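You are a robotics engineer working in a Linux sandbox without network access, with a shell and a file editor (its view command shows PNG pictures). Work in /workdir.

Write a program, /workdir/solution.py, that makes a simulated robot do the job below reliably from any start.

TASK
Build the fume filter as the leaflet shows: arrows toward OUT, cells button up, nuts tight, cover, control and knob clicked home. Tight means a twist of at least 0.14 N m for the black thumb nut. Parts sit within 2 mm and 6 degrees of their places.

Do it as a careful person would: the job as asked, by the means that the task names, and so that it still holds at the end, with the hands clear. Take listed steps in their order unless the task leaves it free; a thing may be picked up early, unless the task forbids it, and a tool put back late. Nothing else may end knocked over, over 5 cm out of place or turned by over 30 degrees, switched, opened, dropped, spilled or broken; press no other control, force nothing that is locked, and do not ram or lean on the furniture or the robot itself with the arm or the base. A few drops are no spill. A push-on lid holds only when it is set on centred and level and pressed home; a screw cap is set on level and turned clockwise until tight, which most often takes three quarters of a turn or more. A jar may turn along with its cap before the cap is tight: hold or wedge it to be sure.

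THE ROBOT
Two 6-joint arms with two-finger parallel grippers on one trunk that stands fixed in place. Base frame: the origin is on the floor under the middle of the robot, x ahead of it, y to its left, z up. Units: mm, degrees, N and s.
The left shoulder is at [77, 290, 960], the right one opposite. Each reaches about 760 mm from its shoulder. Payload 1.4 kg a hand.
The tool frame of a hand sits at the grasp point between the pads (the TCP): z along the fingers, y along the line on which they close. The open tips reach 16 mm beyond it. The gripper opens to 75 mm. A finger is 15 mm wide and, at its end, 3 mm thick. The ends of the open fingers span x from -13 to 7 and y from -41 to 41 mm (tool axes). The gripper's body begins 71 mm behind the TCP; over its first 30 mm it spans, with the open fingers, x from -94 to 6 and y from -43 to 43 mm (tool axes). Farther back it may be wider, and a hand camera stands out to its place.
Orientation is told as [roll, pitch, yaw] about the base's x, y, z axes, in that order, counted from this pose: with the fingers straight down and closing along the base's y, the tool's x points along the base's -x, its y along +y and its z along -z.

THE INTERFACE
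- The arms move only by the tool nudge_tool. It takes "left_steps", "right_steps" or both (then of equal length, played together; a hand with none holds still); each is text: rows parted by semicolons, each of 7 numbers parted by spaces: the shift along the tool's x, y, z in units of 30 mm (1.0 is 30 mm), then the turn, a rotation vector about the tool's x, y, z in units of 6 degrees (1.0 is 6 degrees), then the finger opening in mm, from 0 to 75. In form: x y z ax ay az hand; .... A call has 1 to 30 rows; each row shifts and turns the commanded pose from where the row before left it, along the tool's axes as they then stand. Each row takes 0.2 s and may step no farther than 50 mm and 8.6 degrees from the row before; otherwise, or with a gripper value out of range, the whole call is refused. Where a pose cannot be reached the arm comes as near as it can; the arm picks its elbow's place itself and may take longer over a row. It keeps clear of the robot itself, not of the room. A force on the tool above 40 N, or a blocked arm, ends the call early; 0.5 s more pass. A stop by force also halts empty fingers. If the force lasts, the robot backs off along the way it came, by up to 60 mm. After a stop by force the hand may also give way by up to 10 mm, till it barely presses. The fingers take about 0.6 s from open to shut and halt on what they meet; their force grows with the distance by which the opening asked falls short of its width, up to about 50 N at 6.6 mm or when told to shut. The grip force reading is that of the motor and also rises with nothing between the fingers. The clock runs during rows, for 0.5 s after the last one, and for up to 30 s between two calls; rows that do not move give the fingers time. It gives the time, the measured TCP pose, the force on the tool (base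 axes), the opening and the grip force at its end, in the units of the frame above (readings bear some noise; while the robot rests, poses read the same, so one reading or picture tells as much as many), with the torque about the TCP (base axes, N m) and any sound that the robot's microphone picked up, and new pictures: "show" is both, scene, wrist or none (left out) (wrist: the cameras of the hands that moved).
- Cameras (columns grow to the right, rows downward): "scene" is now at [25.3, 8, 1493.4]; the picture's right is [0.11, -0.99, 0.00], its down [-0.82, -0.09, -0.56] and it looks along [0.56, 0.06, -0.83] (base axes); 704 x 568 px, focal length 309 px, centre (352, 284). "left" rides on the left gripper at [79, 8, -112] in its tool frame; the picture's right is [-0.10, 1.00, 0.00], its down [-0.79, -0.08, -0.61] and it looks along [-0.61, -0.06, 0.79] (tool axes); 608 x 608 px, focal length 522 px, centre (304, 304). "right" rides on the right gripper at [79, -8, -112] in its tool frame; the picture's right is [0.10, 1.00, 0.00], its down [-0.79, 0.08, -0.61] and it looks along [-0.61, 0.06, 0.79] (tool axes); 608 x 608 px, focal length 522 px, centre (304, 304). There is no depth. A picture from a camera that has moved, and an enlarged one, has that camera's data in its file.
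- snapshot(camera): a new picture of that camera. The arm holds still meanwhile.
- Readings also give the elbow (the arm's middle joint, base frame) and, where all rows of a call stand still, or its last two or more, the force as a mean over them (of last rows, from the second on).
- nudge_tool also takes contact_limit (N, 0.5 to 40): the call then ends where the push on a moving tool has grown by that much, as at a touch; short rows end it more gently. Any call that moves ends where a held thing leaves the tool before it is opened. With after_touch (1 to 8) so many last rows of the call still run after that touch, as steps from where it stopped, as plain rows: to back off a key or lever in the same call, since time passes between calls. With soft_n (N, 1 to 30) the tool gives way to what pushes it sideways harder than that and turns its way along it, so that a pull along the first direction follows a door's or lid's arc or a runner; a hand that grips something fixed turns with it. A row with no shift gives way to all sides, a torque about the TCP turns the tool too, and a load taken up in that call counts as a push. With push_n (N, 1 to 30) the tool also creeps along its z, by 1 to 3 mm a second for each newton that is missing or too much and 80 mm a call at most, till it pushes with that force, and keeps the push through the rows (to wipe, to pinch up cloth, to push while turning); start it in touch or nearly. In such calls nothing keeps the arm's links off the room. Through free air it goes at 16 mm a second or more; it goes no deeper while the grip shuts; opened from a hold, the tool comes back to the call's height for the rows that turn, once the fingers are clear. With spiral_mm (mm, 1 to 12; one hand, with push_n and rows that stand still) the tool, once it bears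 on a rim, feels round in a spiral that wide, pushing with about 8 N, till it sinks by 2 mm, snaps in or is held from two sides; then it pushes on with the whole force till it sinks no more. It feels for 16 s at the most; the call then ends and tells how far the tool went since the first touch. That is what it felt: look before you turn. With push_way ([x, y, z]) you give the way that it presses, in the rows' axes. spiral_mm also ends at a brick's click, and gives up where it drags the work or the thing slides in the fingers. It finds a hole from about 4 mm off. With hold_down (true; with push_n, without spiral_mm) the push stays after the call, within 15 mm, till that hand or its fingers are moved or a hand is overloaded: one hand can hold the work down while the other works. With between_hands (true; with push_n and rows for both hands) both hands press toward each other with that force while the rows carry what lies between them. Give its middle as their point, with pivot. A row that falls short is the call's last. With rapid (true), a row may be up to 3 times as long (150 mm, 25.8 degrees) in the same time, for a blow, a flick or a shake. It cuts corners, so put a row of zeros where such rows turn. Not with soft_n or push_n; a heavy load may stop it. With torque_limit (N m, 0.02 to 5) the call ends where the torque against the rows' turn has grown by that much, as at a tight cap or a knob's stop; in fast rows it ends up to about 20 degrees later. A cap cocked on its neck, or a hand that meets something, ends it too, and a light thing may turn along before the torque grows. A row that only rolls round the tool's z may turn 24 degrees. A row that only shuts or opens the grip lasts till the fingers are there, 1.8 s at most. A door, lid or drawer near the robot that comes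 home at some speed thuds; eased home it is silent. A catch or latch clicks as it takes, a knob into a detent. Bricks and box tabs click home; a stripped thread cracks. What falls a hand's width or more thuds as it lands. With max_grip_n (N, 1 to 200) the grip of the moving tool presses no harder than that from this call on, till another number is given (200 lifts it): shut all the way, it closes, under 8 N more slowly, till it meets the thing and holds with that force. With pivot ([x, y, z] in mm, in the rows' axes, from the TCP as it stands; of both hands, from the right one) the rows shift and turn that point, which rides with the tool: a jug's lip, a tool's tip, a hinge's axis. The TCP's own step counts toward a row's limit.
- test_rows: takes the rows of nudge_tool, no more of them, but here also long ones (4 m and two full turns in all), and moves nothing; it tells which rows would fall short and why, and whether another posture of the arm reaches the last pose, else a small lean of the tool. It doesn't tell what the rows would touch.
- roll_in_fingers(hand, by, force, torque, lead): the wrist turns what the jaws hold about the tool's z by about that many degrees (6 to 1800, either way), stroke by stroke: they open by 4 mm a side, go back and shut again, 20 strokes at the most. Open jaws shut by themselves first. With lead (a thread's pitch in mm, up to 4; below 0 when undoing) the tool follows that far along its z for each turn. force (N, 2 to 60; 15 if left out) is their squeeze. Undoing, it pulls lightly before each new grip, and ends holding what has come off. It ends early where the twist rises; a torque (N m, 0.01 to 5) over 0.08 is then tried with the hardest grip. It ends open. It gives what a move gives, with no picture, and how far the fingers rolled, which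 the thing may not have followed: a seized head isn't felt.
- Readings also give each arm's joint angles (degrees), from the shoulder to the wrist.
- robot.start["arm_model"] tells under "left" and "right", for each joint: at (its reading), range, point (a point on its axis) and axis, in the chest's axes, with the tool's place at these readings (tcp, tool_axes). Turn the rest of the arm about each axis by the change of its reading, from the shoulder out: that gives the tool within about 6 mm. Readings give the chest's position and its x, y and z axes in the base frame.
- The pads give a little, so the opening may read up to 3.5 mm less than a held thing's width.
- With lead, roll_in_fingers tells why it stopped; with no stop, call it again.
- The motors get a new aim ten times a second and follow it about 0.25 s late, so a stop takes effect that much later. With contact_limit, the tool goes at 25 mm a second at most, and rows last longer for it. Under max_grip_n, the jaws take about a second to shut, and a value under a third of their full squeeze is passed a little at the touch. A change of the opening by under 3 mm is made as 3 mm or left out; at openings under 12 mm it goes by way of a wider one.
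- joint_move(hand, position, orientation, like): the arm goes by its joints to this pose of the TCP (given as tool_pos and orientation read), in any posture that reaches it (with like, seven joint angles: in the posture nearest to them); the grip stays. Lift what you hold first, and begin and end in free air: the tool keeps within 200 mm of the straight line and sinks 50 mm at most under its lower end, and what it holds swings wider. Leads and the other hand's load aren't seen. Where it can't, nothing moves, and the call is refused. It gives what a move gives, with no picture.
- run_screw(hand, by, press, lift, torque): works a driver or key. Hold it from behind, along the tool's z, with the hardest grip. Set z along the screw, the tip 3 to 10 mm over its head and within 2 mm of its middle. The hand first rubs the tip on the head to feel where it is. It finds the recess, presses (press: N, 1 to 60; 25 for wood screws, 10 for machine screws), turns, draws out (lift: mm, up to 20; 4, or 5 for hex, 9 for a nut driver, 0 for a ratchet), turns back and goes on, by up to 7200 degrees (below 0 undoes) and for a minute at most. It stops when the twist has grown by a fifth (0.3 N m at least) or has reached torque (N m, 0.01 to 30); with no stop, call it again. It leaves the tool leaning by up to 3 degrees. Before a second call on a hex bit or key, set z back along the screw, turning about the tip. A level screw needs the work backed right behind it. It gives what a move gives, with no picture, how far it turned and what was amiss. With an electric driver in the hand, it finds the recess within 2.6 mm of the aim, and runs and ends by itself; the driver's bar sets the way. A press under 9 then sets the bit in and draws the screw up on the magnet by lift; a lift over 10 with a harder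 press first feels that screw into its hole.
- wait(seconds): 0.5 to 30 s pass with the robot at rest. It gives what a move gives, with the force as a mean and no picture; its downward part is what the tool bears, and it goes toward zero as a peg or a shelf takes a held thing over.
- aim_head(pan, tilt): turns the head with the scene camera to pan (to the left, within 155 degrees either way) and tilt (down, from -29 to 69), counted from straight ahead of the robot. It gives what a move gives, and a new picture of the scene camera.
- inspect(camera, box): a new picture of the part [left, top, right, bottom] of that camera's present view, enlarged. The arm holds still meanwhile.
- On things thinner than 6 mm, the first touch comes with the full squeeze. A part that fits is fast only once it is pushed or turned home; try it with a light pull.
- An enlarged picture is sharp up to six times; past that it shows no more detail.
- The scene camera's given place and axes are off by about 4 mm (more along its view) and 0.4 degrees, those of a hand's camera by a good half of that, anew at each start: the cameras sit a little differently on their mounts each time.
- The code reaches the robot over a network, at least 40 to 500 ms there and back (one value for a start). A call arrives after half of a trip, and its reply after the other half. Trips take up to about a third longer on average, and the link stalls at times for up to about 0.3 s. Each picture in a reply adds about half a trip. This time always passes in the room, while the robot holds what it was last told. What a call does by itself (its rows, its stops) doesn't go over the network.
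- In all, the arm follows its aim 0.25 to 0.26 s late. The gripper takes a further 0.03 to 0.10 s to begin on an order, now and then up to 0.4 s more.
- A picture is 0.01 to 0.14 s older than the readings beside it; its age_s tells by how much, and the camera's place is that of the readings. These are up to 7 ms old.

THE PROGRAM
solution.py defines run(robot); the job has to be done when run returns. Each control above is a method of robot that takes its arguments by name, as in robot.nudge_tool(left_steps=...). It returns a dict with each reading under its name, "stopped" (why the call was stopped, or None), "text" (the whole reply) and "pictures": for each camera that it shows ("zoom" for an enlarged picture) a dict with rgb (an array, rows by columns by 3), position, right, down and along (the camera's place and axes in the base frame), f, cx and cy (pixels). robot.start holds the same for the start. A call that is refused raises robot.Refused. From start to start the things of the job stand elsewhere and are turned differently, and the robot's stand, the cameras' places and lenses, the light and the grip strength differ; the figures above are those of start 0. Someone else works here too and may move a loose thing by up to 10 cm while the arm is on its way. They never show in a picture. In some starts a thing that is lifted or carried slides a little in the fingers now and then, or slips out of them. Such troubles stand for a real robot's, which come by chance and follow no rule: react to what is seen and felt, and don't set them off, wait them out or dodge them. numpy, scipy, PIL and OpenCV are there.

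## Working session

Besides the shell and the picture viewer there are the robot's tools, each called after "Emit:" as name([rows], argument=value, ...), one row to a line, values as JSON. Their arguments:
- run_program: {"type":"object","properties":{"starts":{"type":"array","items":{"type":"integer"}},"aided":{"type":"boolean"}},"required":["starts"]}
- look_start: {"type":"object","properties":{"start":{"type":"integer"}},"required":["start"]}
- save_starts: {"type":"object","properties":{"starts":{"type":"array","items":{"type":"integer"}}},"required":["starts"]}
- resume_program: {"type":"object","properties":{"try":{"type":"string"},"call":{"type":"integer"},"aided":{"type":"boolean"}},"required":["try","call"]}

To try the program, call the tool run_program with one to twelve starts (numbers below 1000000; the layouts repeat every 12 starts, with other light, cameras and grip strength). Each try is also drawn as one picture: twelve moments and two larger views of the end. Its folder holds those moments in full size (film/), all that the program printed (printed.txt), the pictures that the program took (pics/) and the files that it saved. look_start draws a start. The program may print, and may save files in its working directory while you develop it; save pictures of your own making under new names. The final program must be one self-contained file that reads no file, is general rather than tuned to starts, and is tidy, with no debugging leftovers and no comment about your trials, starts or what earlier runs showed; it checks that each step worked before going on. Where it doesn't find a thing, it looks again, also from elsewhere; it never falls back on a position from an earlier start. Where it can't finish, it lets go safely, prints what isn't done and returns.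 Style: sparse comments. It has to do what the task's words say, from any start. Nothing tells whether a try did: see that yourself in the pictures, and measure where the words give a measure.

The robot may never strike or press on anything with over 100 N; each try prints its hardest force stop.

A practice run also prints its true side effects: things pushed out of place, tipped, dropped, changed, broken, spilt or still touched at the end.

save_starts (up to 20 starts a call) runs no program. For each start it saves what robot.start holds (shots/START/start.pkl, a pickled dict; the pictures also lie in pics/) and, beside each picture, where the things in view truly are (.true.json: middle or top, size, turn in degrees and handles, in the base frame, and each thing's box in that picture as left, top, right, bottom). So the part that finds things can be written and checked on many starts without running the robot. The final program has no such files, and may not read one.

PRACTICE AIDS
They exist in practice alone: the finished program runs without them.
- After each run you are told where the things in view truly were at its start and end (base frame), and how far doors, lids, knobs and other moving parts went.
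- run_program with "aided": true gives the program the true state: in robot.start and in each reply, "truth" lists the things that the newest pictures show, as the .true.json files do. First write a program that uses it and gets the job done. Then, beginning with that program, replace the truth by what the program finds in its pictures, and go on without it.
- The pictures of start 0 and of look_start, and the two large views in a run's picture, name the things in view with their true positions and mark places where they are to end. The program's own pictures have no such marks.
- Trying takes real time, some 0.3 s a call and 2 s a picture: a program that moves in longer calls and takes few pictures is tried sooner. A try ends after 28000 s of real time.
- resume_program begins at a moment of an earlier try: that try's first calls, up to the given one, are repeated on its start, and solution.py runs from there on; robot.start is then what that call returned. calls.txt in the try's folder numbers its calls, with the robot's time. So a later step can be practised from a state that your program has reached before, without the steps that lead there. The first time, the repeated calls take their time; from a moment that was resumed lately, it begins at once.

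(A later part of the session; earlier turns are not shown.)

```bash
cd /workdir && cat src/f_bench.py src/g_plan.py
```

```text
# ---------------------------------------------------------------- knowing the bench

KIT = (BASE, HOOD, COVER, PLEATED, DUST, CARBON, CARBON, KNOB, CELL, CELL, RING, RING, CONTROL, FAN,
       GRILLE, GRILLE, NUT, NUT)
GRID = np.dstack(np.meshgrid(np.arange(200, 900, 5.0), np.arange(-620, 620, 5.0), indexing='ij'))
SEATED, ASKEW, HELD = (0.4, 0.4, 0.3, 0.4, 0.4, 0.6), (2, 2, 4, 3, 3, 3), (2, 0.3, 2, 0.7, 3, 0.7)


class Bench:
    """Keeps track of where every part is."""

    def __init__(self, robot):
        self.robot = robot
        self.arms = [Arm(robot, side) for side in ('left', 'right')]
        self.parts, self.base, self.room, self.stale = [], None, None, False
        self.level = robot.start['chest position'][2] - 220

    @property
    def floor(self):
        return self.level + 100

    def loose(self, kind=None):
        return [p for p in self.parts if p.parent is None and p is not self.base and kind in (None, p.kind)]

    def overview(self):
        """The bench as the head sees it, joined from two enlarged pictures."""
        whole = self.robot.snapshot(camera='scene')['pictures']['scene']
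        view = View(whole, Node(camera_frame(whole)))
        (_, bottom), (_, top), (middle, _) = view.project(np.array(
            [(240, 0, self.level), (820, 0, self.level + 50), (450, 30, self.level)]))[0]
        width = (bottom - top) * view.size[0] / view.size[1]
        a, b = (self.robot.inspect(camera='scene', box=[float(v) for v in (left, top, left + width, bottom)])
                ['pictures']['zoom'] for left in (middle - width, middle))
        return View({**a, 'rgb': np.hstack([a['rgb'], b['rgb']])}, Node(camera_frame(a)))

    def survey(self):
        for arm in self.arms:
            arm.park(self.floor)
        if self.base is None:
            self.robot.aim_head(pan=0, tilt=54)
        view = self.overview()
        hands = [n for arm in self.arms for n in arm.body() + [arm.camera]]
        finder = Finder(view, self.level, hands)
        if self.base is None:
            self.base = finder.find(BASE, [], False)
            if self.base is None:
                raise Failed('the base is not to be seen')
            fit([view], [self.base], {self.base: (15, 15, 15, 0.05, 0.05, 2)}, hands, (1.5, 1, 1, 0.7, 0.7, 0.5))
            finder.level = self.level = self.base.T[2, 3]
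            self.parts = [self.base]
        else:
            self.follow_base(finder)
        self.recheck(finder)
        self.search(finder)
        self.stale = False
        if self.room is None:
            self.map_table(finder)
        dbg.survey(self, view)  #D

    def follow_base(self, finder):
        """Finds the base again, with all that is built on it."""
        view, base, start = finder.view, self.base, self.base.T
        built = [p for p in self.parts if base in p.chain()]
        others, results = built + finder.arms, []
        for yaw, reach in [(0, 4)] + [(a, 48) for a in range(-24, 25, 4)] + [(None, 4)]:
            if yaw is None and not (found := finder.find(BASE, [], False)):
                break
            base.T = found.T if yaw is None else start @ turn(2, yaw)
            u, n = (np.vstack([view.normals(p, view.contour(p, others))[k] for p in built])[::2] for k in (1, 2))
            middle = view.project(base.T[:3, 3])[0] + view.best_shift(u, n, reach)[0]
            base.T = frame(base.T[:3, :3], view.on_level(middle, self.level))
            fit([view], built, {base: (5, 5, 0.05, 0.05, 0.05, 4)}, others, (3, 2, 1.5, 1, 0.7, 0.7))
            shares, counts = np.array([view.support(p, others, 1.0) for p in built]).T
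            results.append((shares @ counts / (counts.sum() + 1), base.T))
            dbg.say('  base?', yaw, results[-1][0], offset(start, base.T)) if yaw == 0 else None  #D
            if results[0][0] > 0.6:
                break
        base.T = max(results, key=lambda r: r[0])[1]

    def recheck(self, finder):
        """Forgets the loose parts that are gone from their places."""
        for part in self.loose():
            trial = Part(part.kind, part.T)
            others = [p for p in self.parts if p is not part]
            fit([finder.view], [trial], {trial: (3, 3, 0.05, 0.1, 0.1, 3)}, others + finder.arms, (2, 1.5, 1, 0.7))
            if finder.merit(trial, finder.paint(part.kind.colour), others) < 0.55:
                self.parts.remove(part)
            elif norm(offset(part.T, trial.T)) > 4:
                part.T = trial.T

    def missing(self):
        kinds = list(KIT)
        for part in self.parts:
            kinds.remove(part.kind)
        return kinds

    def search(self, finder):
        for toppled in (False, True):
            for kind in self.missing():
                if part := finder.find(kind, self.parts, toppled):
                    self.parts.append(part)

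    def map_table(self, finder):
        """For each point of the grid, how far it is from the table's edge and from things that are not parts."""
        u, _ = finder.view.project(np.dstack([GRID, np.full(GRID.shape[:2], self.level)]))
        top = (finder.table > 0.5) | (swell(covered(finder.view, self.parts), 6) > 0)
        top = cv2.remap(top.astype(np.uint8), u.astype(np.float32), None, cv2.INTER_NEAREST)
        self.room = 5 * cv2.distanceTransform(cv2.medianBlur(top, 3), cv2.DIST_L2, 5)

    def room_at(self, P):
        i, j = np.clip((P[..., :2] - GRID[0, 0]) / 5 + 0.5, 0, np.array(self.room.shape) - 1).astype(int).T
        return self.room[i, j]

    # looking with a hand

    def align(self, view, arm, seen, others, reach, rolls):
        """Turns the hand's pose about its camera till the parts lie roughly on their pictures."""
        C, back, trials = arm.camera.world, inv(arm.camera.T), []
        edges = [(p, view.contour(p, others)) for p in seen]
        for roll in rolls:
            arm.hand.T = C @ turn(2, roll) @ back
            u, n = (np.vstack([view.normals(p, E)[k] for p, E in edges]) for k in (1, 2))
            some = slice(None, None, len(u) // 400 + 1)
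            miss, score = view.best_shift(u[some], n[some], reach)
            miss = miss / view.f / DEG
            trials.append((score, C @ turn(2, roll) @ turn(0, miss[1]) @ turn(1, -miss[0]) @ back))
        arm.hand.T = max(trials, key=lambda t: t[0])[1]

    def freedom(self, part, arm):
        if part is arm.load:
            return HELD
        return SEATED if part.seat is not None else ASKEW if part.parent else (2.5, 2.5, 0.05, 0.05, 0.05, 2.5)

    def best_of(self, view, part, guesses, freedom, others):
        """Fits the part from each guess and keeps the pose that the picture bears out best."""
        results = []
        for part.T in guesses:
            fit([view], [part], {part: freedom}, others, (3, 2, 1.5, 1, 0.7, 0.5))
            share, count = view.support(part, others)
            results.append((share * count / (count + 8), part.T))
        part.T = max(results, key=lambda r: r[0])[1]

    def look(self, arm, target, around=None):
        """Measures the hand, its load and the parts in view against each other."""
        view, load = arm.view(), arm.load
        doubt = arm.expect()
        others = self.parts + arm.body()
        seen = [p for p in self.parts if p in (target, load) or len(view.contour(p, others)) > 10
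                and view.project(p.world[:3, 3])[0][1] < 0.72 * view.size[1]]
        prior = {n: n.T for n in seen + [arm.hand]} | {p: p.seat for p in seen if p.seat is not None}
        if load:
            self.best_of(view, load, [load.T], HELD, others)
            if view.support(load, others)[0] < 0.6:
                slides = itertools.product((0, -7, 7), (0,), (0, -8, 8, 16), (0,), (0, -12, 12, -25, 25), (0,))
                self.best_of(view, load, [moved(prior[load], np.array(x)) for x in slides], HELD, others)
            prior[load] = load.T
        unsure = bool(np.trace(doubt[3:, 3:]) > 1.5)
        if fixed := [p for p in seen if p is not load]:
            self.align(view, arm, fixed, others, *((72, (-4, -2, 0, 2, 4)) if unsure else (36, (-2, 0, 2))))
        free = {arm.hand: doubt} | {p: self.freedom(p, arm) for p in seen}
        C = fit([view], seen, free, others, (4, 3, 3) * unsure + (2.5, 2, 1.5, 1, 0.7, 0.5), prior)
        support = {p: view.support(p, others) for p in seen}
        dbg.look(self, arm, [view], seen, others, support, prior)  #D
        for part, (share, count) in support.items():
            if part in (target, load):
                gone = share < 0.35
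            else:
                gone = share < 0.2 and count > 30 and not part.vouched
                self.stale, part.vouched = self.stale or gone, part.vouched or gone
            if gone and (load is None or part in (target, load, self.base)):
                for node, T in prior.items():
                    node.T = T
                raise Changed(f'the {part.kind.name} is not where it was')
        arm.learn(C[arm.hand])
        if around is not None:
            view = arm.view(around, 100)
            before = {n: n.T for n in seen + [arm.hand]}  #D
            C = fit([view], seen, C, others, (0.6, 0.4, 0.3))
            dbg.look(self, arm, [view], seen, others, {target: view.support(target, others)}, before)  #D
            arm.learn(C[arm.hand])
        for part in set(seen) & set(self.loose()) - {target}:
            if support[part][0] < 0.7 or support[part][1] < 30 or norm(part.T[:3, 3] - target.world[:3, 3]) > 150:
                part.T = prior[part]
        return view
# ---------------------------------------------------------------- choosing grips and places

LEANS = (0, 10, 20, 30, 36, 41, 45, 49, 53)


class Grasp:
    """T is the hand's pose in the part's frame."""

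    def __init__(self, T, width, cost):
        self.T, self.width, self.cost = T, width, cost


def grasps(part):
    """The ways to take a part from above as it lies."""
    kind, axes = part.kind, np.eye(3)
    k = abs(part.world[2, :3]).argmax()
    up = axes[k] * np.sign(part.world[2, k])
    spins = kind is BASE or kind.is_round and k == 2
    middle, half = kind.handle
    ways = [turn(2, a)[:3, 0] for a in range(0, 360, 15)] if spins else [s * a for a in axes for s in (1, -1)]
    bite = kind.bite if k == 2 or kind in PANELS and k == 1 else min(2 * half[k] - 1.5, half[k] + 6, 16)
    for across in (w for w in ways if abs(w @ up) < 0.5):
        along = np.cross(up, across)
        width, length = (2 * half[0], 0) if spins else (2 * abs(across) @ half, abs(along) @ half)
        slides = (0, 0.5, -0.5, 1, -1) if length > 16 else (0,)
        for lean, sign, slide in itertools.product(LEANS, (1, -1), slides) if width < 62 else ():
            if lean or sign > 0:
                R = frame(np.c_[along, across, -up]) @ turn(1, sign * lean)
                low = (apply(R, [(-6, 0, TIP), (7, 0, TIP)]) @ up).min()
                side = slide * (length - 7) - apply(R, (0, 0, TIP - 5)) @ along
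                R[:3, 3] = middle + along * side + up * (half[k] - bite - low)
                yield Grasp(R, width, lean / 12 + abs(slide) + 2 * (k == 2 and width > 40))


def gap(a, b, within=25.0):
    """About how far two placed shapes are apart."""
    T = inv(b.world) @ a.world
    if norm(apply(T, a.shape.mid) - b.shape.mid) > a.shape.radius + b.shape.radius + within:
        return within
    return min(b.shape.distance(apply(T, a.shape.edges[::2, :3]), within).min(),
               a.shape.distance(apply(inv(T), b.shape.edges[::2, :3]), within).min())


def strain(arm, T, lift=40):
    """The cost of a hand's pose that is come down on from lift above; None if it is out of reach."""
    if T[2, 2] > -0.57 or not within(arm.joints(T, 0), -6):
        return None
    q, above = arm.joints(T), arm.joints(raised(T, lift))
    if not (within(q) and within(above)):
        return None
    return (q[5] / 70) ** 2 + ((q[4] - 90) / 35) ** 2 + (max(0, 65 - above[2]) / 16) ** 2 + max(0, above[3] - 76) / 5


class Planner(Bench):
    def clearance(self, arm, T, opening, parts, within=12.0):
        """The least room round the hand at T. The palm and the camera are given 8 mm more than the fingers."""
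        least = within
        for piece, spare in zip(arm.body(T, opening), (0, 0, 8, 8)):
            for part in parts:
                least = min(least, gap(piece, part, within + spare) - spare)
            if spare:
                least = min(least, apply(piece.T, piece.shape.corners)[:, 2].min() - self.level - spare)
        return least

    def take_cost(self, arm, part, T, grasp):
        """What it costs to take or leave the part at T with this grasp, and the opening to do it with."""
        hand = T @ grasp.T
        cost = strain(arm, hand)
        if cost is None or self.clearance(arm, hand, grasp.width + 12, [Node(T, shape=part.shape)]) < 1:
            return None
        others = [p for p in self.parts if p is not part]
        options = [(min(self.clearance(arm, hand, opening, others), (opening - grasp.width) / 2 + 2), opening)
                   for opening in {min(grasp.width + spare, 75) for spare in (9, 18)}]
        room, opening = max(options)
        return (cost + 14 / room - 1.2, opening) if room > 2.5 else None

    def seat_cost(self, arm, part, step, grasp):
        """The cheapest of the part's right poses on the base for this grasp: cost, seat, height of letting go."""
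        if part.kind in PANELS and grasp.width > 40:
            return None
        others = [p for p in self.parts if p is not part]
        spins = range(0, 360, 15) if part.kind.is_round else (0,)
        options = []
        for seat in (step.seat @ turn(2, a) @ twin for a in spins for twin in part.kind.twins):
            hand = self.base.world @ seat @ grasp.T
            if hand[2, 2] < -np.cos(step.lean * DEG) and (cost := strain(arm, hand, step.entry + 30)) is not None:
                options.append((cost, seat, hand))
        best = None
        for cost, seat, hand in sorted(options, key=lambda o: o[0]):
            if best and cost >= best[0]:
                break
            for lift in np.arange(0, step.drop + 0.1, 1.5):
                room = self.clearance(arm, raised(hand, lift), grasp.width + 6, others, 8)
                if room > 1.4:
                    total = cost + 6 / room - 0.75 * (lift == 0) - 3 * (lift > 0)
                    best = min(best or (np.inf,), (max(total, cost), seat, lift), key=lambda o: o[0])
                    break
        return best

    def takes(self, part, T):
        """Arms and grasps that reach the part at T, cheapest first by what is quickly told."""
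        stand_in = Part(part.kind, T)
        options = [(g.cost + cost, arm, g) for g in grasps(stand_in) for arm in self.arms
                   if (cost := strain(arm, T @ g.T)) is not None]
        return sorted(options, key=lambda o: o[0])

    def direct(self, part, T, step):
        """The best way to bring the part from T to its seat in one grip, or None."""
        best = None
        for rough, arm, grasp in self.takes(part, T):
            if best and rough >= best.cost - 0.5:
                break
            if (take := self.take_cost(arm, part, T, grasp)) and (put := self.seat_cost(arm, part, step, grasp)):
                cost = grasp.cost + take[0] + put[0]
                if best is None or cost < best.cost:
                    best = SimpleNamespace(cost=cost, arm=arm, grasp=grasp, opening=take[1], seat=put[1], lift=put[2])
        return best

    def spots(self, part, avoid=()):
        """Free places on the table near the robot, the best first."""
        P = GRID[::3, ::3].reshape(-1, 2)
        P = np.c_[P, np.full(len(P), self.level + 5)]
        radius = norm(part.kind.size[:2]) / 2
        room = self.room_at(P) - 25
        for other in [p for p in self.parts if p is not part] + list(avoid):
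            room = np.minimum(room, other.shape.distance(apply(inv(other.world), P), 150.0))
        room -= radius
        far = np.hypot(P[:, 0] - 60, abs(P[:, 1]) - 300)
        cost = norm(P - part.world[:3, 3], axis=1) / 150 + abs(far - 380) / 60 - np.minimum(room, 45) / 12
        chosen = []
        for k in np.argsort(cost):
            if room[k] > 12 and -370 < P[k, 1] < 480 and all(norm(P[k] - c) > 60 for c in chosen):
                chosen.append(P[k])
        return chosen[:10]

    def places(self, part, avoid=()):
        """Ranked poses in which the part could lie on the free places."""
        return [(0.3 * k, resting(part.kind, turn(2, yaw) @ levelled(part.world), x, y, self.level))
                for k, (x, y, _) in enumerate(self.spots(part, avoid)) for yaw in range(0, 360, 30)]

    def detour(self, part, step, avoid=()):
        """The best way to set the part down elsewhere: so that it can be seated from there, if a step is given."""
        places = self.places(part, avoid)
        onward, best, tried = {}, None, 0
        for rough, arm, grasp in self.takes(part, part.world):
            if best and (rough >= best.cost - 2 or tried > 5):
                break
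            if not (take := self.take_cost(arm, part, part.world, grasp)):
                continue
            tried += 1
            options = [(grasp.cost + take[0] + rank + cost, k) for k, (rank, T) in enumerate(places)
                       if (cost := strain(arm, T @ grasp.T)) is not None]
            for cost, k in sorted(options)[:25]:
                if best and cost >= best.cost - 2:
                    break
                T = places[k][1]
                if put := self.take_cost(arm, part, T, grasp):
                    if step and k not in onward:
                        onward[k] = getattr(self.direct(part, T, step), 'cost', np.inf)
                    cost += onward.get(k, 2)
                    if cost < (best.cost if best else np.inf):
                        best = SimpleNamespace(cost=cost, arm=arm, grasp=grasp, opening=take[1], T=T, release=put[1])
        return best

    def obstacles(self, part):
        """The fewest loose parts that keep a hand from this one, and the room which that hand needs."""
        fixed = [p for p in self.parts if p not in self.loose() and p is not part]
        options = []
        for rough, arm, grasp in self.takes(part, part.world)[:40]:
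            hand = part.world @ grasp.T
            if self.clearance(arm, hand, grasp.width + 12, fixed) > 3:
                found = [p for p in self.loose() if p is not part
                         and self.clearance(arm, hand, grasp.width + 12, [p]) < 5]
                if found:
                    options.append((rough + 4 * len(found), found, arm.body(hand, grasp.width + 12)))
        return min(options, key=lambda o: o[0])[1:] if options else ([], [])
```

```bash
cd /workdir && cat src/h_job.py dev/x1.py dev/x3.py dev/dbg.py dev/log.sh dev/ed.py dev/build.py
```

```text
# ---------------------------------------------------------------- handling

def astray(A, B, point, slack):
    """How far a point that rides with the hand at A is to the side of its place at B, in shares of the slack
    along and across the fingers' pads."""
    d, across = apply(A, point) - apply(B, point), B[:3, 1]
    return np.hypot(d @ np.cross(UP, across) / slack[0], d @ across / slack[1])


class Handler(Planner):
    def hover(self, arm, T):
        """Goes to the nearest free place behind T, from where the camera looks at it."""
        arm.travel(T @ shift(0, 0, max(self.floor - arm.lowest(T), 0) / T[2, 2]), self.floor)

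    def settle(self, arm, goal, point, slack, tries=5):
        """Comes down on goal from free air, again and again till the point lands within the slack."""
        for k in range(tries):
            drop = max(self.floor - arm.lowest(goal), 24)
            if k or norm(arm.hand.T[:2, 3] - goal[:2, 3]) > 15:
                arm.travel(goal, self.floor, 4)
            arm.come_down(goal, drop)
            dbg.say('  settle', apply(arm.hand.T, point) - apply(goal, point), astray(arm.hand.T, goal, point, slack), arm.q - arm.joints(goal), arm.q.round(0))  #D
            if astray(arm.hand.T, goal, point, slack) < 1 + 0.15 * k:
                return True
        return False

    def land(self, arm, target, goal, point, slack, close=False):
        """Comes down on goal(), which the looks keep putting right, till a look finds the point within the slack."""
        for k in range(5):
            self.settle(arm, goal(), point(), slack)
            self.look(arm, target, apply(arm.hand.T, point()) if close else None)
            miss = offset(goal(), arm.hand.T)
            dbg.say(' landed', miss, astray(arm.hand.T, goal(), point(), slack))  #D
            if astray(arm.hand.T, goal(), point(), slack) < 1.2 + 0.2 * k and norm(miss[3:]) < 2 + 0.5 * k:
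                return
            arm.travel(goal(), self.floor, 4)
        raise Changed('the hand does not come to its place')

    def take(self, part, plan):
        arm, grasp = plan.arm, plan.grasp
        for other in self.arms:
            if other is not arm and not other.parked:
                other.park(self.floor)
        arm.opening, arm.parked = min(plan.opening, 75), False

        def goal(lift=0):
            return raised(part.world @ grasp.T, lift)

        for _ in range(3):
            before = arm.joints(goal())
            self.hover(arm, goal())
            self.look(arm, part)
            if abs(arm.joints(goal()) - before).max() < 1.5:
                break
        clear = apply(part.world, part.shape.corners)[:, 2].max() + 5 - arm.lowest(goal())
        self.land(arm, part, lambda: goal(clear), lambda: (0, 0, TIP), (2 if part.kind.is_round else 3.5, 1.8))
        if not arm.sink_to(goal()[2, 3], 2):
            raise Changed(f'the fingers do not get down beside the {part.kind.name}')
        dbg.say(' take', part.kind.name, offset(goal(), arm.hand.T))  #D
        arm.grip(0, part.kind.squeeze)
        dbg.say(' gap', arm.gap, grasp.width, arm.reply[arm.side + '_gripper_force'])  #D
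        if not grasp.width - 4.5 < arm.gap < grasp.width + 2.5:
            arm.grip(plan.opening)
            raise Changed(f'the {part.kind.name} was not gripped')
        part.attach(arm.hand)
        arm.load, arm.held, arm.origin, part.seat, part.vouched = part, arm.gap, arm.hand.T, None, False
        part.T[1, 3] = inv(grasp.T)[1, 3]

    def let_go(self, arm, opening, parent=None):
        part, arm.load = arm.load, None
        part.attach(parent)
        arm.grip(opening)
        return part

    def put_down(self, arm, T, opening):
        part = arm.load
        self.hover(arm, T @ inv(part.T))
        self.settle(arm, raised(T @ inv(part.T), 10), (0, 0, TIP), (6, 6))
        for _ in range(4):
            if not arm.sink_to(arm.hand.T[2, 3] - 8, 4):
                break
        arm.bear(arm.q, part.world[:3, 3], 0)
        self.let_go(arm, opening)
        part.T = resting(part.kind, levelled(part.T), *part.T[:2, 3], self.level)
        self.hover(arm, arm.hand.T)

    def unload(self, arm):
        """Sets whatever the hand holds on the nearest free place."""
        part, grasp = arm.load, Grasp(inv(arm.load.T), arm.held + 1, 0)
        options = [(rank + cost, T) for rank, T in self.places(part) if (cost := strain(arm, T @ grasp.T)) is not None]
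        for _, T in sorted(options, key=lambda o: o[0]):
            if put := self.take_cost(arm, part, T, grasp):
                return self.put_down(arm, T, put[1])
        self.put_down(arm, arm.origin @ part.T, grasp.width + 9)

    def relocate(self, part, plan):
        self.take(part, plan)
        self.hover(plan.arm, plan.T @ inv(part.T))
        self.look(plan.arm, part)
        self.put_down(plan.arm, plan.T, plan.release)
        self.look(plan.arm, part)

    def unblock(self, part, avoid=(), depth=0):
        """Moves one of the parts that keep the hands from this one."""
        found, room = self.obstacles(part)
        if not found or depth > 2:
            raise Failed(f'the {part.kind.name} cannot be reached')
        self.move_aside(found, list(avoid) + room, depth + 1)

    def move_aside(self, parts, avoid, depth=0):
        plans = [(plan, p) for p in parts if (plan := self.detour(p, None, avoid))]
        if not plans:
            return self.unblock(parts[0], avoid, depth)
        plan, part = min(plans, key=lambda o: o[0].cost)
        dbg.say('aside', part.kind.name, part.T[:3, 3], plan.T[:3, 3], plan.arm.side)  #D
        self.relocate(part, plan)

    # the base

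    def site(self):
        for x in range(330, 430, 5):
            T = shift(x, -45, self.level) @ turn(2, -135)
            if self.room_at(apply(T, rect(150, 126, 0, r=6))).min() >= 5:
                break
        return T

    def track(self, site, n):
        x = offset(self.base.world, site)
        return [moved(self.base.world, x * np.repeat([t, t * t], 3)) for t in np.linspace(0, 1, n)]

    def bring_base(self):
        site = self.site()
        way = [Node(T, shape=PLINTH) for T in self.track(site, 11)]
        while blockers := [p for p in self.loose() if min(gap(p, n) for n in way[2:]) < 10 or gap(p, way[-1]) < 20]:
            self.move_aside(blockers, way)
        best = None
        for rough, arm, grasp in self.takes(self.base, self.base.T):
            costs = [strain(arm, n.T @ grasp.T) for n in way[::2]]
            if None not in costs and (take := self.take_cost(arm, self.base, self.base.T, grasp)):
                cost = grasp.cost + take[0] + max(costs)
                if best is None or cost < best.cost:
                    best = SimpleNamespace(cost=cost, arm=arm, grasp=grasp, opening=take[1])
        if best is None:
            raise Failed('the base cannot be reached')
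        arm = best.arm
        dbg.say('drag', arm.side, best.cost, site[:3, 3])  #D
        self.take(self.base, best)
        arm.glide([arm.joints(T @ inv(self.base.T)) for T in self.track(site, 16)])
        self.let_go(arm, best.opening)
        self.base.T = resting(BASE, turn(2, bearing(self.base.T[:3, 0])), *self.base.T[:2, 3], self.level)
        self.hover(arm, arm.hand.T)
        self.look(arm, self.base)

    # seating

    def fetch(self, step):
        """Takes a part for the step with a grip that can seat it, setting it down once on the way if need be."""
        for _ in range(8):
            if self.stale:
                self.survey()
            parts = self.loose(step.kind) or [p for p in self.parts if p.kind is step.kind and p.seat is None]
            if not parts:
                raise Changed(f'no {step.kind.name} is to be seen')
            plans = [(plan.cost, plan, p) for p in parts if (plan := self.direct(p, p.world, step))]
            if not plans or min(o[0] for o in plans) > 7:
                plans += [(plan.cost + 1, plan, p) for p in parts if (plan := self.detour(p, step))]
            if not plans:
                self.unblock(parts[0])
                continue
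            _, plan, part = min(plans, key=lambda o: o[0])
            dbg.say('fetch' if hasattr(plan, 'seat') else 'stage', part.kind.name, part.T[:3, 3], plan.arm.side, plan.cost, plan.grasp.width, angle((part.world @ plan.grasp.T)[:3, 2], -UP))  #D
            if hasattr(plan, 'seat'):
                self.take(part, plan)
                return part, plan
            self.relocate(part, plan)
        raise Failed(f'the {step.kind.name} cannot be brought to its place')

    def set_in(self, step):
        part, plan = self.fetch(step)
        arm, seat = plan.arm, plan.seat

        def goal(lift=0):
            return raised(self.base.world @ seat, lift) @ inv(part.T)

        def foot():
            return apply(part.T, (0, 0, part.shape.low[2] * seat[2, 2]))

        def height():
            return arm.hand.T[2, 3] - goal()[2, 3]

        def rep(t): dbg.say('   ' + t, offset(self.base.world @ seat, part.world), backward(arm.sign, arm.aim) - arm.q, arm.reply.get(arm.side + '_mean force'))  #D
        self.hover(arm, goal())
        self.look(arm, part)
        self.land(arm, part, lambda: goal(step.entry + 4), foot, (1.4, 0.7) if part.kind in PANELS else (0.9, 0.9), True)
        dbg.mark(self, 'lined')  #D
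        arm.sounds = ''
        arm.sink_to(goal(max(plan.lift, step.entry - 8))[2, 3], 1.5)
        rep('entry')  #D
        if height() > step.entry - 2.5 and step.kind is not NUT:
            arm.seek(3)
            rep('seek')  #D
        arm.sink_to(goal(plan.lift)[2, 3], 1)
        rep('down')  #D
        if plan.lift == 0:
            start = arm.hand.T
            for force in range(5, 31 if step.clicks else 6, 5):
                arm.bear(arm.q, part.world[:3, 3], force)
                rep(f'press {force}')  #D
                if 'snap' in arm.sounds or norm(offset(start, arm.hand.T)[:2]) > 4:
                    break
            arm.bear(arm.q, part.world[:3, 3], 0)
            self.look(arm, part, part.world[:3, 3])
            rep('seen')  #D
        if step.kind is NUT:
            self.screw(arm, part, seat)
        self.let_go(arm, plan.grasp.width + 6, self.base)
        part.T = seat
        self.hover(arm, arm.hand.T)
        self.look(arm, self.base)
        dbg.seat(self, part, seat)  #D
        part.seat = seat

    def recover(self):
        for arm in self.arms:
            if arm.load and arm.gap < arm.held - 3:
                self.parts.remove(arm.load)
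                arm.load = None
            if not arm.parked and arm.lowest(arm.hand.T) < self.floor - 4:
                arm.rise(self.floor - arm.lowest(arm.hand.T))
            if arm.load:
                self.unload(arm)
        self.survey()

    def attempt(self, action, *arguments):
        for _ in range(8):
            try:
                return action(*arguments)
            except Changed as change:
                dbg.say('CHANGED', change)  #D
                self.recover()
        raise Failed('too many tries')

    def begin(self):
        for arm in self.arms:
            arm.wake()
        self.survey()
def go(robot):
    B=Handler(robot); B.begin(); dbg.mark(B)
    B.bring_base(); dbg.mark(B)
    for st in STEPS[:9]:
        B.set_in(st); dbg.mark(B)
def screw(self, arm, part, seat):
    c = (self.base.world @ seat)[:3, 3]
    z = arm.hand.T[2, 3]
    def pose(yaw, z): return shift(c[0], c[1], z) @ turn(2, yaw) @ DOWN
    mid = bearing(c - (60, 300 * arm.sign, 0))
    def yaw_now(): return mid + wrap(bearing(-arm.hand.T[:3, 0]) - mid)
    def sweep(b, z, step, **kw):
        a = yaw_now(); n = int(abs(b - a) / step) + 1
        arm.glide([arm.joints(pose(a + (b - a) * (k + 1) / n, z)) for k in range(n)], 9, **kw)
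    def rep(t):
        dbg.say('  ', t, '%.0f' % (yaw_now() - mid), arm.hand.T[:3, 3] - (c[0], c[1], z), arm.reply[arm.side + '_mean force'], arm.reply[arm.side + '_ft_torque'], 'j6lag %.1f' % (backward(arm.sign, arm.aim) - arm.q)[5], arm.gap)
    def truth():
        v = arm.view(); dbg.save('l', v.rgb)
        dbg.say('   truth', [(t['name'][-4:], t['centre'], t['yaw'], t['tilt']) for t in dbg.robot.truth if t['name'] in ('filter base', 'black thumb nut', 'damper ring') and t['centre'][2] > 770])
    for k in range(13):
        for b in (30, -30, -90):
            if yaw_now() > mid + b + 10:
                sweep(mid + b, z - 1, 8); rep('turn')
        arm.grip(42); truth()
        sweep(mid + 90, z + 1, 8); rep('back')
        arm.grip(0, 12); rep('shut')
        z -= 0.5
Handler.screw = screw
def go(robot):
    B=Handler(robot); dbg.restore(B, '/workdir/runs/019_start0/m_0054.pkl')
    for st in (STEPS[11], STEPS[12], STEPS[14]):
        B.attempt(B.set_in, st)
import pickle, time, traceback, os
np.set_printoptions(precision=1, suppress=True, linewidth=200)
NAMES={'filter base':BASE,'filter grille':GRILLE,'dust filter':DUST,'pleated filter':PLEATED,'carbon cartridge':CARBON,'filter fan':FAN,'filter hood':HOOD,'damper ring':RING,'battery cell':CELL,'black thumb nut':NUT,'cell cover':COVER,'speed control':CONTROL,'speed knob':KNOB}
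class Rec:
    def __init__(s, robot):
        s.robot = robot; s.start = robot.start; s.Refused = robot.Refused; s.n = 0; s.last = robot.start; s.truth = robot.start.get('truth'); s.calls = []
    def __getattr__(s, name):
        f = getattr(s.robot, name)
        def call(**kw):
            r = f(**kw); s.n += 1
            if 'time_s' in r: s.last = r
            if r.get('truth'): s.truth = r['truth']
            s.calls.append((name, kw, {k: v for k, v in r.items() if k not in ('pictures',)}))
            extra = [l for l in r['text'].split('\n') if not l.startswith(('left_', 'right_', 'time_s', 'chest', 'head pan', 'stops so far', 'left joints', 'right joints'))]
            if extra and name not in ('snapshot', 'inspect', 'aim_head'): dbg.say('   >', name, ' | '.join(extra)[:400])
            return r
        return call
class dbg:
    f = None; robot = None; k = 0; t0 = time.time(); base = 0
    @classmethod
    def say(c, *a):
        if c.f is None: c.f = open('log.txt', 'w')
        print('%4d %5.0f' % (c.robot.n + c.base, c.robot.last['time_s']) if c.robot else '', *[('%.2f' % v if isinstance(v, float) else v) for v in a], file=c.f, flush=True)
    @staticmethod
    def overlay(v, nodes, others):
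        im = (255 * (v.rgb / 255.) ** .7).astype(np.uint8)
        for nd in nodes:
            E = v.contour(nd, others)
            if not len(E): continue
            _, u, n, _ = v.normals(nd, E)
            for a, b in zip(u, n):
                t = np.array([b[1], -b[0]]) * 1.2
                cv2.line(im, tuple(((a - t) * 16).astype(int).tolist()), tuple(((a + t) * 16).astype(int).tolist()), (255, 255, 0), 1, cv2.LINE_AA, 4)
        return im
    @classmethod
    def save(c, name, im):
        cv2.imwrite('%s_%04d.jpg' % (name, c.robot.n + c.base), im[:, :, ::-1], [1, 88])
    @classmethod
    def survey(c, B, v):
        c.save('s', c.overlay(v, B.parts, B.parts)); c.say('survey level', B.level, 'missing', [k.name for k in B.missing()], 'real %.0f' % (time.time() - c.t0))
    @classmethod
    def look(c, B, arm, views, seen, others, support, prior):
        c.save('l', np.hstack([c.overlay(v, seen, others) for v in views]))
        c.say('  look', arm.side[0], offset(prior[arm.hand], arm.hand.T), ' '.join('%s:%.2f%s' % (p.kind.name[:4], s[0], '' if norm(offset(prior[p], p.T)) < 2 else offset(prior[p], p.T)) for p, s in support.items()))
    @classmethod
    def seat(c, B, part, seat):
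        msg = ''
        T = c.robot.truth or []
        b = [t for t in T if t['name'] == 'filter base']
        if b:
            W = shift(*b[0]['centre'][:2], 740) @ turn(2, b[0]['yaw']); m = [t for t in T if NAMES.get(t['name']) is part.kind]
            if m:
                t = min(m, key=lambda t: norm(apply(inv(W), t['centre']) - seat[:3, 3]))
                msg = ('true', apply(inv(W), t['centre']), 'yaw', t['yaw'] - b[0]['yaw'], 'tilt', t['tilt'], t['foot_top_z'])
        c.say('SEAT', part.kind.name, seat[:3, 3], offset(seat, inv(B.base.world) @ part.world), *msg, 'real %.0f' % (time.time() - c.t0))
    @classmethod
    def state(c, B):
        ref = lambda p: None if p.parent is None else 'base' if p.parent is B.base else [a.hand for a in B.arms].index(p.parent)
        skip = ('robot', 'hand', 'fingers', 'camera', 'load', 'wide', 'reply')
        return dict(parts=[(p.kind.name, ref(p), {k: v for k, v in vars(p).items() if k not in ('kind', 'parent', 'shape')}) for p in B.parts],
                    arms=[({k: v for k, v in vars(a).items() if k not in skip}, a.camera.T, a.hand.T, [f.T for f in a.fingers]) for a in B.arms],
                    rest={k: v for k, v in vars(B).items() if k not in ('robot', 'arms', 'parts', 'base')})
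    @classmethod
    def mark(c, B, tag=''):
        pickle.dump(c.state(B), open('m_%04d.pkl' % (c.robot.n + c.base), 'wb')); c.say('MARK', tag)
    @classmethod
    def restore(c, B, path):
        S = pickle.load(open(path, 'rb')); kinds = {k.name: k for k in KIT}; B.parts = []; c.base = int(path[-8:-4])
        for name, ref, v in S['parts']:
            p = Part(kinds[name], None); vars(p).update(v); B.parts.append(p)
            if p.kind is BASE: B.base = p
        for p, (_, ref, _) in zip(B.parts, S['parts']):
            p.parent = None if ref is None else B.base if ref == 'base' else B.arms[ref].hand
            if ref in (0, 1): B.arms[ref].load = p
        for a, (v, C, H, F) in zip(B.arms, S['arms']):
            vars(a).update(v); a.camera.T = C; a.hand.T = H
            for f, T in zip(a.fingers, F): f.T = T
        vars(B).update(S['rest'])
def run(robot):
    dbg.robot = robot = Rec(robot)
    if robot.start['time_s'] > 1:
        robot.start = {**pickle.load(open('/workdir/shots/0/start.pkl', 'rb')), **{k: v for k, v in robot.start.items() if k != 'pictures'}}
    try: go(robot)
    except Exception: dbg.say(traceback.format_exc()); print(traceback.format_exc()[-300:])
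    finally: pickle.dump(robot.calls, open('calls.pkl', 'wb'))
#!/bin/bash
# usage: log.sh [run-suffix] [from-call] [grep -v pattern]
d=$(ls -d /workdir/runs/*${1} | tail -1); echo $d
awk -v a=${2:-0} '$1+0>=a || $1+0==0' $d/log.txt | grep -Ev "${3:-  look}" | cut -c1-${W:-170}
def sub(path, *pairs):
    path='/workdir/'+path; s=open(path).read()
    for a,b in zip(pairs[::2],pairs[1::2]):
        assert s.count(a)==1,(path,a,s.count(a)); s=s.replace(a,b)
    open(path,'w').write(s)
def cut(path, a, b, new):
    path='/workdir/'+path; s=open(path).read(); assert s.count(a)==1,(a,s.count(a)); i=s.index(a); j=s.index(b,i+1) if b else len(s)
    open(path,'w').write(s[:i]+new+s[j:])
import sys,glob
src=''.join(open(f).read().rstrip('\n')+'\n\n\n' for f in sorted(glob.glob('/workdir/src/*.py')))
if len(sys.argv)>1: src=src.replace('def run(robot)','def real_run(robot)')+open('/workdir/dev/dbg.py').read()+open(sys.argv[1]).read()
else: src=''.join(l for l in src.splitlines(True) if not l.rstrip().endswith('#D')).rstrip('\n')+'\n'
open('/workdir/solution.py','w').write(src)
```

```bash
cd /workdir && cat src/c_see.py src/d_find.py
```

```text
# ---------------------------------------------------------------- fitting outlines to pictures

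def camera_frame(picture):
    u, _, vt = np.linalg.svd(np.array([picture['right'], picture['down'], picture['along']], float).T)
    return frame(u @ vt, picture['position'])


class View:
    def __init__(self, picture, camera):
        self.rgb, self.camera, self.f = picture['rgb'], camera, picture['f']
        self.centre = np.array([picture['cx'], picture['cy']]) - 0.5
        self.size = np.array(self.rgb.shape[1::-1])
        self.tone = cv2.GaussianBlur(np.log(self.rgb.astype(np.float32) + 15), (0, 0), 1.0)
        self.gx, self.gy = (cv2.Sobel(self.tone, -1, i, 1 - i) / 8 for i in (1, 0))
        self.noise = max(float(np.median(norm(self.gx[::3, ::3], axis=2))), 0.003)

    def project(self, P):
        d = apply(inv(self.camera.world), P)
        return self.centre + self.f * d[..., :2] / np.maximum(d[..., 2:], 1), d[..., 2]

    def on_level(self, u, z):
        C = self.camera.world
        u = np.asarray(u, float)
        ray = np.concatenate([(u - self.centre) / self.f, np.ones(u.shape[:-1] + (1,))], -1) @ C[:3, :3].T
        return C[:3, 3] + ray * (z - C[2, 3]) / np.minimum(ray[..., 2:], -0.02)

    def inside(self, u, margin=4):
        return ((u > margin) & (u < self.size - 1 - margin)).all(-1)

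    def contour(self, node, others):
        """The edge samples of node that this view should show."""
        W, eye = node.world, self.camera.world[:3, 3]
        E = node.shape.edges
        look = apply(inv(W), eye) - E[:, :3]
        a, b = (look * E[:, 6:9]).sum(1) > 0, (look * E[:, 9:12]).sum(1) > 0
        E = E[(a != b) | (a & (E[:, 12] > 0))]
        u, depth = self.project(apply(W, E[:, :3]))
        E = E[self.inside(u) & (depth > 20)]
        for other in [node] + [o for o in others if o is not node]:
            if len(E):
                A = inv(other.world)
                grow = -0.2 if other is node else other.grow
                E = E[~other.shape.hides(apply(A, eye), apply(A @ W, E[:, :3]), grow)]
        return E

    def normals(self, node, E):
        W = node.world
        P = apply(W, E[:, :3])
        u, depth = self.project(P)
        t = self.project(P + 0.01 * E[:, 3:6] @ W[:3, :3].T)[0] - u
        t /= norm(t, axis=1, keepdims=True) + 1e-12
        return P, u, np.c_[-t[:, 1], t[:, 0]], depth

    def match(self, u, n, spread):
        """For each sample the offset along n to the likeliest picture edge, and its weight."""
        reach = int(min(2.5 * spread.max() + 2, 45))
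        s = np.arange(-reach, reach + 1, dtype=np.float32)
        at = (u[:, None] + n[:, None] * s[:, None]).astype(np.float32)
        gx, gy = (cv2.remap(g, at, None, cv2.INTER_LINEAR) for g in (self.gx, self.gy))
        nx, ny = (n[:, k, None, None].astype(np.float32) for k in (0, 1))
        across, along = norm(gx * nx + gy * ny, axis=2), norm(gy * nx - gx * ny, axis=2)
        a, b, c = across[:, :-2], across[:, 1:-1], across[:, 2:]
        peak = (b > a) & (b >= c)
        where = s[1:-1] + np.where(peak, (a - c) / (2 * np.minimum(a - 2 * b + c, -1e-9)), 0)
        power = np.maximum(b - 1.5 * along[:, 1:-1], 0) / (3 * self.noise)
        w = peak * power ** 2 / (1 + power ** 2) * np.minimum(power / 5, 1) ** 0.3
        w = w * np.exp(-0.5 * (where / spread[:, None]) ** 2)
        total = (w * w).sum(1)
        return (w * w * where).sum(1) / (total + 1e-12), w.max(1)

    def support(self, node, others, slack=0.45):
        """The share of the node's expected edges that the picture shows, and their number."""
        E = self.contour(node, others)
        if not len(E):
            return 0.0, 0
        _, u, n, depth = self.normals(node, E)
        return float(self.match(u, n, np.maximum(slack * self.f / depth, 1.0))[1].mean()), len(E)

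    def best_shift(self, u, n, reach):
        """The shift in pixels that lays the samples on the most edges of their direction."""
        k = max(1, int(reach / 12))
        J = np.dstack([(self.gx ** 2).sum(2), (self.gx * self.gy).sum(2), (self.gy ** 2).sum(2)])
        power = J[..., 0] + J[..., 2]
        J = np.dstack([J[..., 0] - J[..., 2], 2 * J[..., 1]]) / (power + (5 * self.noise) ** 2)[..., None]
        J = cv2.GaussianBlur(J, (0, 0), max(k * 0.8, 1.0))
        g = np.arange(-(reach // k) * k, reach + 1, k)
        X = np.clip(u[:, 0, None, None] + g + 0.5, 0, self.size[0] - 1).astype(int)
        Y = np.clip(u[:, 1, None, None] + g[:, None] + 0.5, 0, self.size[1] - 1).astype(int)
        way = np.c_[n[:, 0] ** 2 - n[:, 1] ** 2, 2 * n[:, 0] * n[:, 1]]
        score = (np.maximum(np.einsum('nyxc,nc->nyx', J[Y, X], way), 0) ** 1.5).mean(0)
        score *= 1 - 0.15 * (g ** 2 + g[:, None] ** 2) / reach ** 2
        y, x = np.unravel_index(score.argmax(), score.shape)
        return np.array([g[x], g[y]], float), float(score.max())


def fit(views, seen, free, others, spreads, prior=None):
    """Moves the free nodes (node: six sigmas or a covariance) till the edges of the seen ones lie on the
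    pictures. Spreads are the search widths of the rounds, in mm. Returns each free node's covariance."""
    nodes = list(free)
    prior = {n: n.T for n in nodes} | (prior or {})
    stiff = block_diag(*(np.linalg.inv(c if np.ndim(c) == 2 else np.diag(np.square(c))) for c in free.values()))
    for k, spread in enumerate(spreads):
        if k % 3 == 0:
            samples = [(v, s, v.contour(s, others)) for v in views for s in seen]
        H = stiff.copy()
        g = stiff @ np.concatenate([offset(n.T, prior[n]) for n in nodes])
        for v, s, E in samples:
            if len(E) < 3:
                continue
            P, u, n, depth = v.normals(s, E)
            scale = v.f / depth
            r, w = v.match(u, n, np.maximum(spread * scale, 0.8))
            w = w / (0.4 ** 2 + (0.15 * scale) ** 2 + (0.6 * spread * scale) ** 2)
            G = scale[:, None] * np.c_[n, -(n * (u - v.centre)).sum(1) / v.f] @ v.camera.world[:3, :3].T
            J = np.zeros((len(E), len(g)))
            for sign, chain in ((1, s.chain()), (-1, v.camera.chain())):
                for node in set(chain) & set(nodes):
                    A = node.parent.world[:3, :3] if node.parent else np.eye(3)
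                    i = 6 * nodes.index(node)
                    J[:, i:i + 6] += sign * np.c_[G @ A, DEG * np.cross(P - node.world[:3, 3], G) @ A]
            H += J.T @ (J * w[:, None])
            g += J.T @ (w * r)
        for node, x in zip(nodes, np.linalg.solve(H, g).reshape(-1, 6)):
            node.T = moved(node.T, x)
    C = np.linalg.inv(H)
    return {n: C[6 * i:6 * i + 6, 6 * i:6 * i + 6] for i, n in enumerate(nodes)}


# ---------------------------------------------------------------- finding parts

# log(red / green), log(blue / green) and the range of log brightness, all against the table's
PAINTS = {'grey': (0.17, -0.22, -0.5, 0.9), 'slate': (0.12, -0.10, -2.0, -0.1), 'black': (0.16, -0.15, -2.5, -0.15),
          'navy': (0.01, 0.14, -1.5, -0.1), 'blue': (-0.28, 0.35, -1.8, 0.3), 'green': (-0.50, -0.72, -1.8, 0.4),
          'teal': (-0.87, -0.19, -1.8, 0.5), 'red': (1.25, -0.23, -1.8, 0.5), 'orange': (0.87, -1.0, -1.8, 0.6),
          'yellow': (0.38, -1.55, -1.5, 0.8), 'purple': (0.45, 0.42, -1.5, 0.6)}
ON_TABLE = (1.5, 1.5, 0.05, 0.1, 0.1, 2.0)


def silhouette(view, shape, T, mask, corner=(0, 0)):
    for s in shape.solids:
        u, depth = view.project(apply(T, s.corners))
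        if (depth > 5).sum() > 2:
            hull = cv2.convexHull(np.clip((u[depth > 5] - corner) * 8, -1e5, 1e5).round().astype(np.int32))
            cv2.fillConvexPoly(mask, hull, 1, shift=3)
    return mask


def covered(view, nodes):
    mask = np.zeros(view.rgb.shape[:2], np.uint8)
    for node in nodes:
        silhouette(view, node.shape, node.world, mask)
    return mask


def swell(mask, by):
    return cv2.dilate(mask.astype(np.uint8), cv2.getStructuringElement(cv2.MORPH_ELLIPSE, (2 * by + 1,) * 2))


def rests(kind, toppled):
    """The ways in which a kind can lie on the table, as turns from upright."""
    ways = [np.eye(4)]
    if toppled and kind is not BASE:
        ways.append(turn(1, 90))
        if kind in (COVER, CONTROL):
            ways.append(turn(0, 90))
        if kind is HOOD:
            ways = [np.eye(4), turn(0, 166), turn(0, 46), turn(1, 90)]
    return ways


class Finder:
    """Tells the table from the parts in one view, and looks for parts of a kind."""

    def __init__(self, view, level, arms):
        self.view, self.level, self.arms = view, level, arms
        tone = np.log(cv2.GaussianBlur(view.rgb.astype(np.float32), (0, 0), 1.0) + 8)
        hue = np.dstack([tone[..., 0] - tone[..., 1], tone[..., 2] - tone[..., 1], tone.mean(2)])
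        self.blind = swell(covered(view, arms), 6) > 0
        ground = view.on_level(np.dstack(np.indices(self.blind.shape)[::-1]), level)
        near = (abs(ground[..., 0] - 530) < 200) & (abs(ground[..., 1]) < 420) & ~self.blind
        sample = hue[near] if near.sum() > 2000 else hue.reshape(-1, 3)
        self.hue = hue - np.median(sample, axis=0)
        self.table = np.exp(-(norm(self.hue[..., :2], axis=2) / 0.085) ** 4) * (self.hue[..., 2] > -1.3)
        self.table[self.blind] = 0

    def paint(self, name):
        a, b, dark, bright = PAINTS[name]
        strong = np.hypot(a, b) > 0.4
        start = np.array(PAINTS['grey'][:2]) * (name != 'blue') if strong else np.zeros(2)
        way, d = np.array([a, b]) - start, self.hue[..., :2] - start
        t = np.clip(d @ way / (way @ way), 0.45 if strong else 0.85, 1.5 if strong else 1.3)
        width = 0.05 + 0.17 * t * norm(way)
        like = np.exp(-(norm(d - t[..., None] * way, axis=2) / width) ** 4)
        lit = (self.hue[..., 2] > dark) & (self.hue[..., 2] < bright)
        return (like * lit * (1 - self.table) * ~self.blind).astype(np.float32)

    def merit(self, part, paint, known):
        """How well the view bears out a part at its pose; 0 where it speaks against it."""
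        eye = self.view.camera.world[:3, 3]
        others = [k for k in known if k is not part]
        nearer = [k for k in others if norm(k.world[:3, 3] - eye) < norm(part.world[:3, 3] - eye)]
        body = covered(self.view, [part])
        shown = (body > 0) & ~self.blind & (covered(self.view, nearer) == 0)
        rim = (swell(body, 5) > swell(body, 2)) & ~self.blind & (swell(covered(self.view, others), 2) == 0)
        if shown.sum() < max(0.3 * body.sum(), 20) or not rim.any():
            return 0.0
        edges, _ = self.view.support(part, others + self.arms, 1.0)
        own, bare, spill = paint[shown].mean(), self.table[shown].mean(), paint[rim].mean()
        if own < 0.12 or bare > 0.3 or spill > 0.45 or edges < 0.3 or self.table[rim].mean() < 0.15:
            return 0.0
        return max(edges + 0.5 * min(own, 0.6) - 1.5 * bare - spill + 0.2 * self.table[rim].mean(), 0.0)

    def guesses(self, kind, paint, known, toppled):
        view = self.view
        taken = swell(covered(view, known), 1) > 0
        fresh = paint * ~taken
        gain = (fresh + 0.25 * (1 - self.table - fresh) * ~(taken | self.blind) - self.table).astype(np.float32)
        blobs = cv2.morphologyEx((fresh > 0.5).astype(np.uint8), cv2.MORPH_OPEN, np.ones((2, 2), np.uint8))
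        _, _, stats, centres = cv2.connectedComponentsWithStats(swell(blobs, 2))
        found = []
        for (left, top, w, h, area), centre in zip(stats[1:], centres[1:]):
            x, y, _ = view.on_level(centre, self.level + kind.size[2] / 2)
            scale = view.f / view.project(np.array([x, y, self.level]))[1]
            least = np.prod(np.sort(kind.size)[:2]) * scale ** 2
            if not (200 < x < 860 and abs(y) < 620 and 0.25 * least < area < 60 * least):
                continue
            if self.table[max(top - 4, 0):top + h + 4, max(left - 4, 0):left + w + 4].mean() < 0.08:
                continue
            pad = int(kind.shape.radius * scale * 1.3) + 8
            region = [cv2.copyMakeBorder(m, *[2 * pad] * 4, cv2.BORDER_CONSTANT)
                      [top:top + h + 4 * pad, left:left + w + 4 * pad] for m in (gain, fresh)]
            for k, rest in enumerate(rests(kind, toppled)):
                span = 1 if kind.is_round and k == 0 else 360 if kind in (BASE, CONTROL, HOOD) else 180
                trials = []
                for yaw in range(0, span, 10):
                    T = resting(kind, turn(2, yaw) @ rest, x, y, self.level)
                    at = view.project(T[:3, 3])[0]
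                    body = silhouette(view, kind.shape, T, np.zeros((2 * pad + 1,) * 2, np.uint8), at - pad)
                    score = sum(sign * cv2.matchTemplate(m, t.astype(np.float32), cv2.TM_CCORR) for sign, m, t in
                                ((1, region[0], body), (-0.7, region[1], swell(body, 4) - swell(body, 1))))
                    _, best, _, (u, v) = cv2.minMaxLoc(score)
                    T[:3, 3] = view.on_level((left + u - pad, top + v - pad), T[2, 3])
                    trials.append((best / body.sum() * body.sum() ** 0.3, T))
                value = np.array([t[0] for t in trials])
                found += [trials[i] for i in np.argsort(-value)
                          if value[i] > 0 and value[i] >= max(value[i - 1], value[(i + 1) % len(value)])][:4]
        return [T for _, T in sorted(found, key=lambda t: -t[0])[:10]]

    def find(self, kind, known, toppled):
        """The best part of this kind that is not among the known ones, or None."""
        paint = self.paint(kind.colour)
        best, mark = None, 0.45
        for T in self.guesses(kind, paint, known, toppled):
            part = Part(kind, T)
            fit([self.view], [part], {part: (4, 4, 0.05, 0.1, 0.1, 8)}, known + self.arms, (3, 2, 2, 1.5, 1, 0.7))
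            clash = any(k.shape.distance(apply(inv(k.world), T[None, :3, 3]))[0] < 0 for k in known)
            merit = 0 if clash else self.merit(part, paint, known)
            if merit > mark:
                best, mark = part, merit
        if best:
            best.merit = mark
        return best
```

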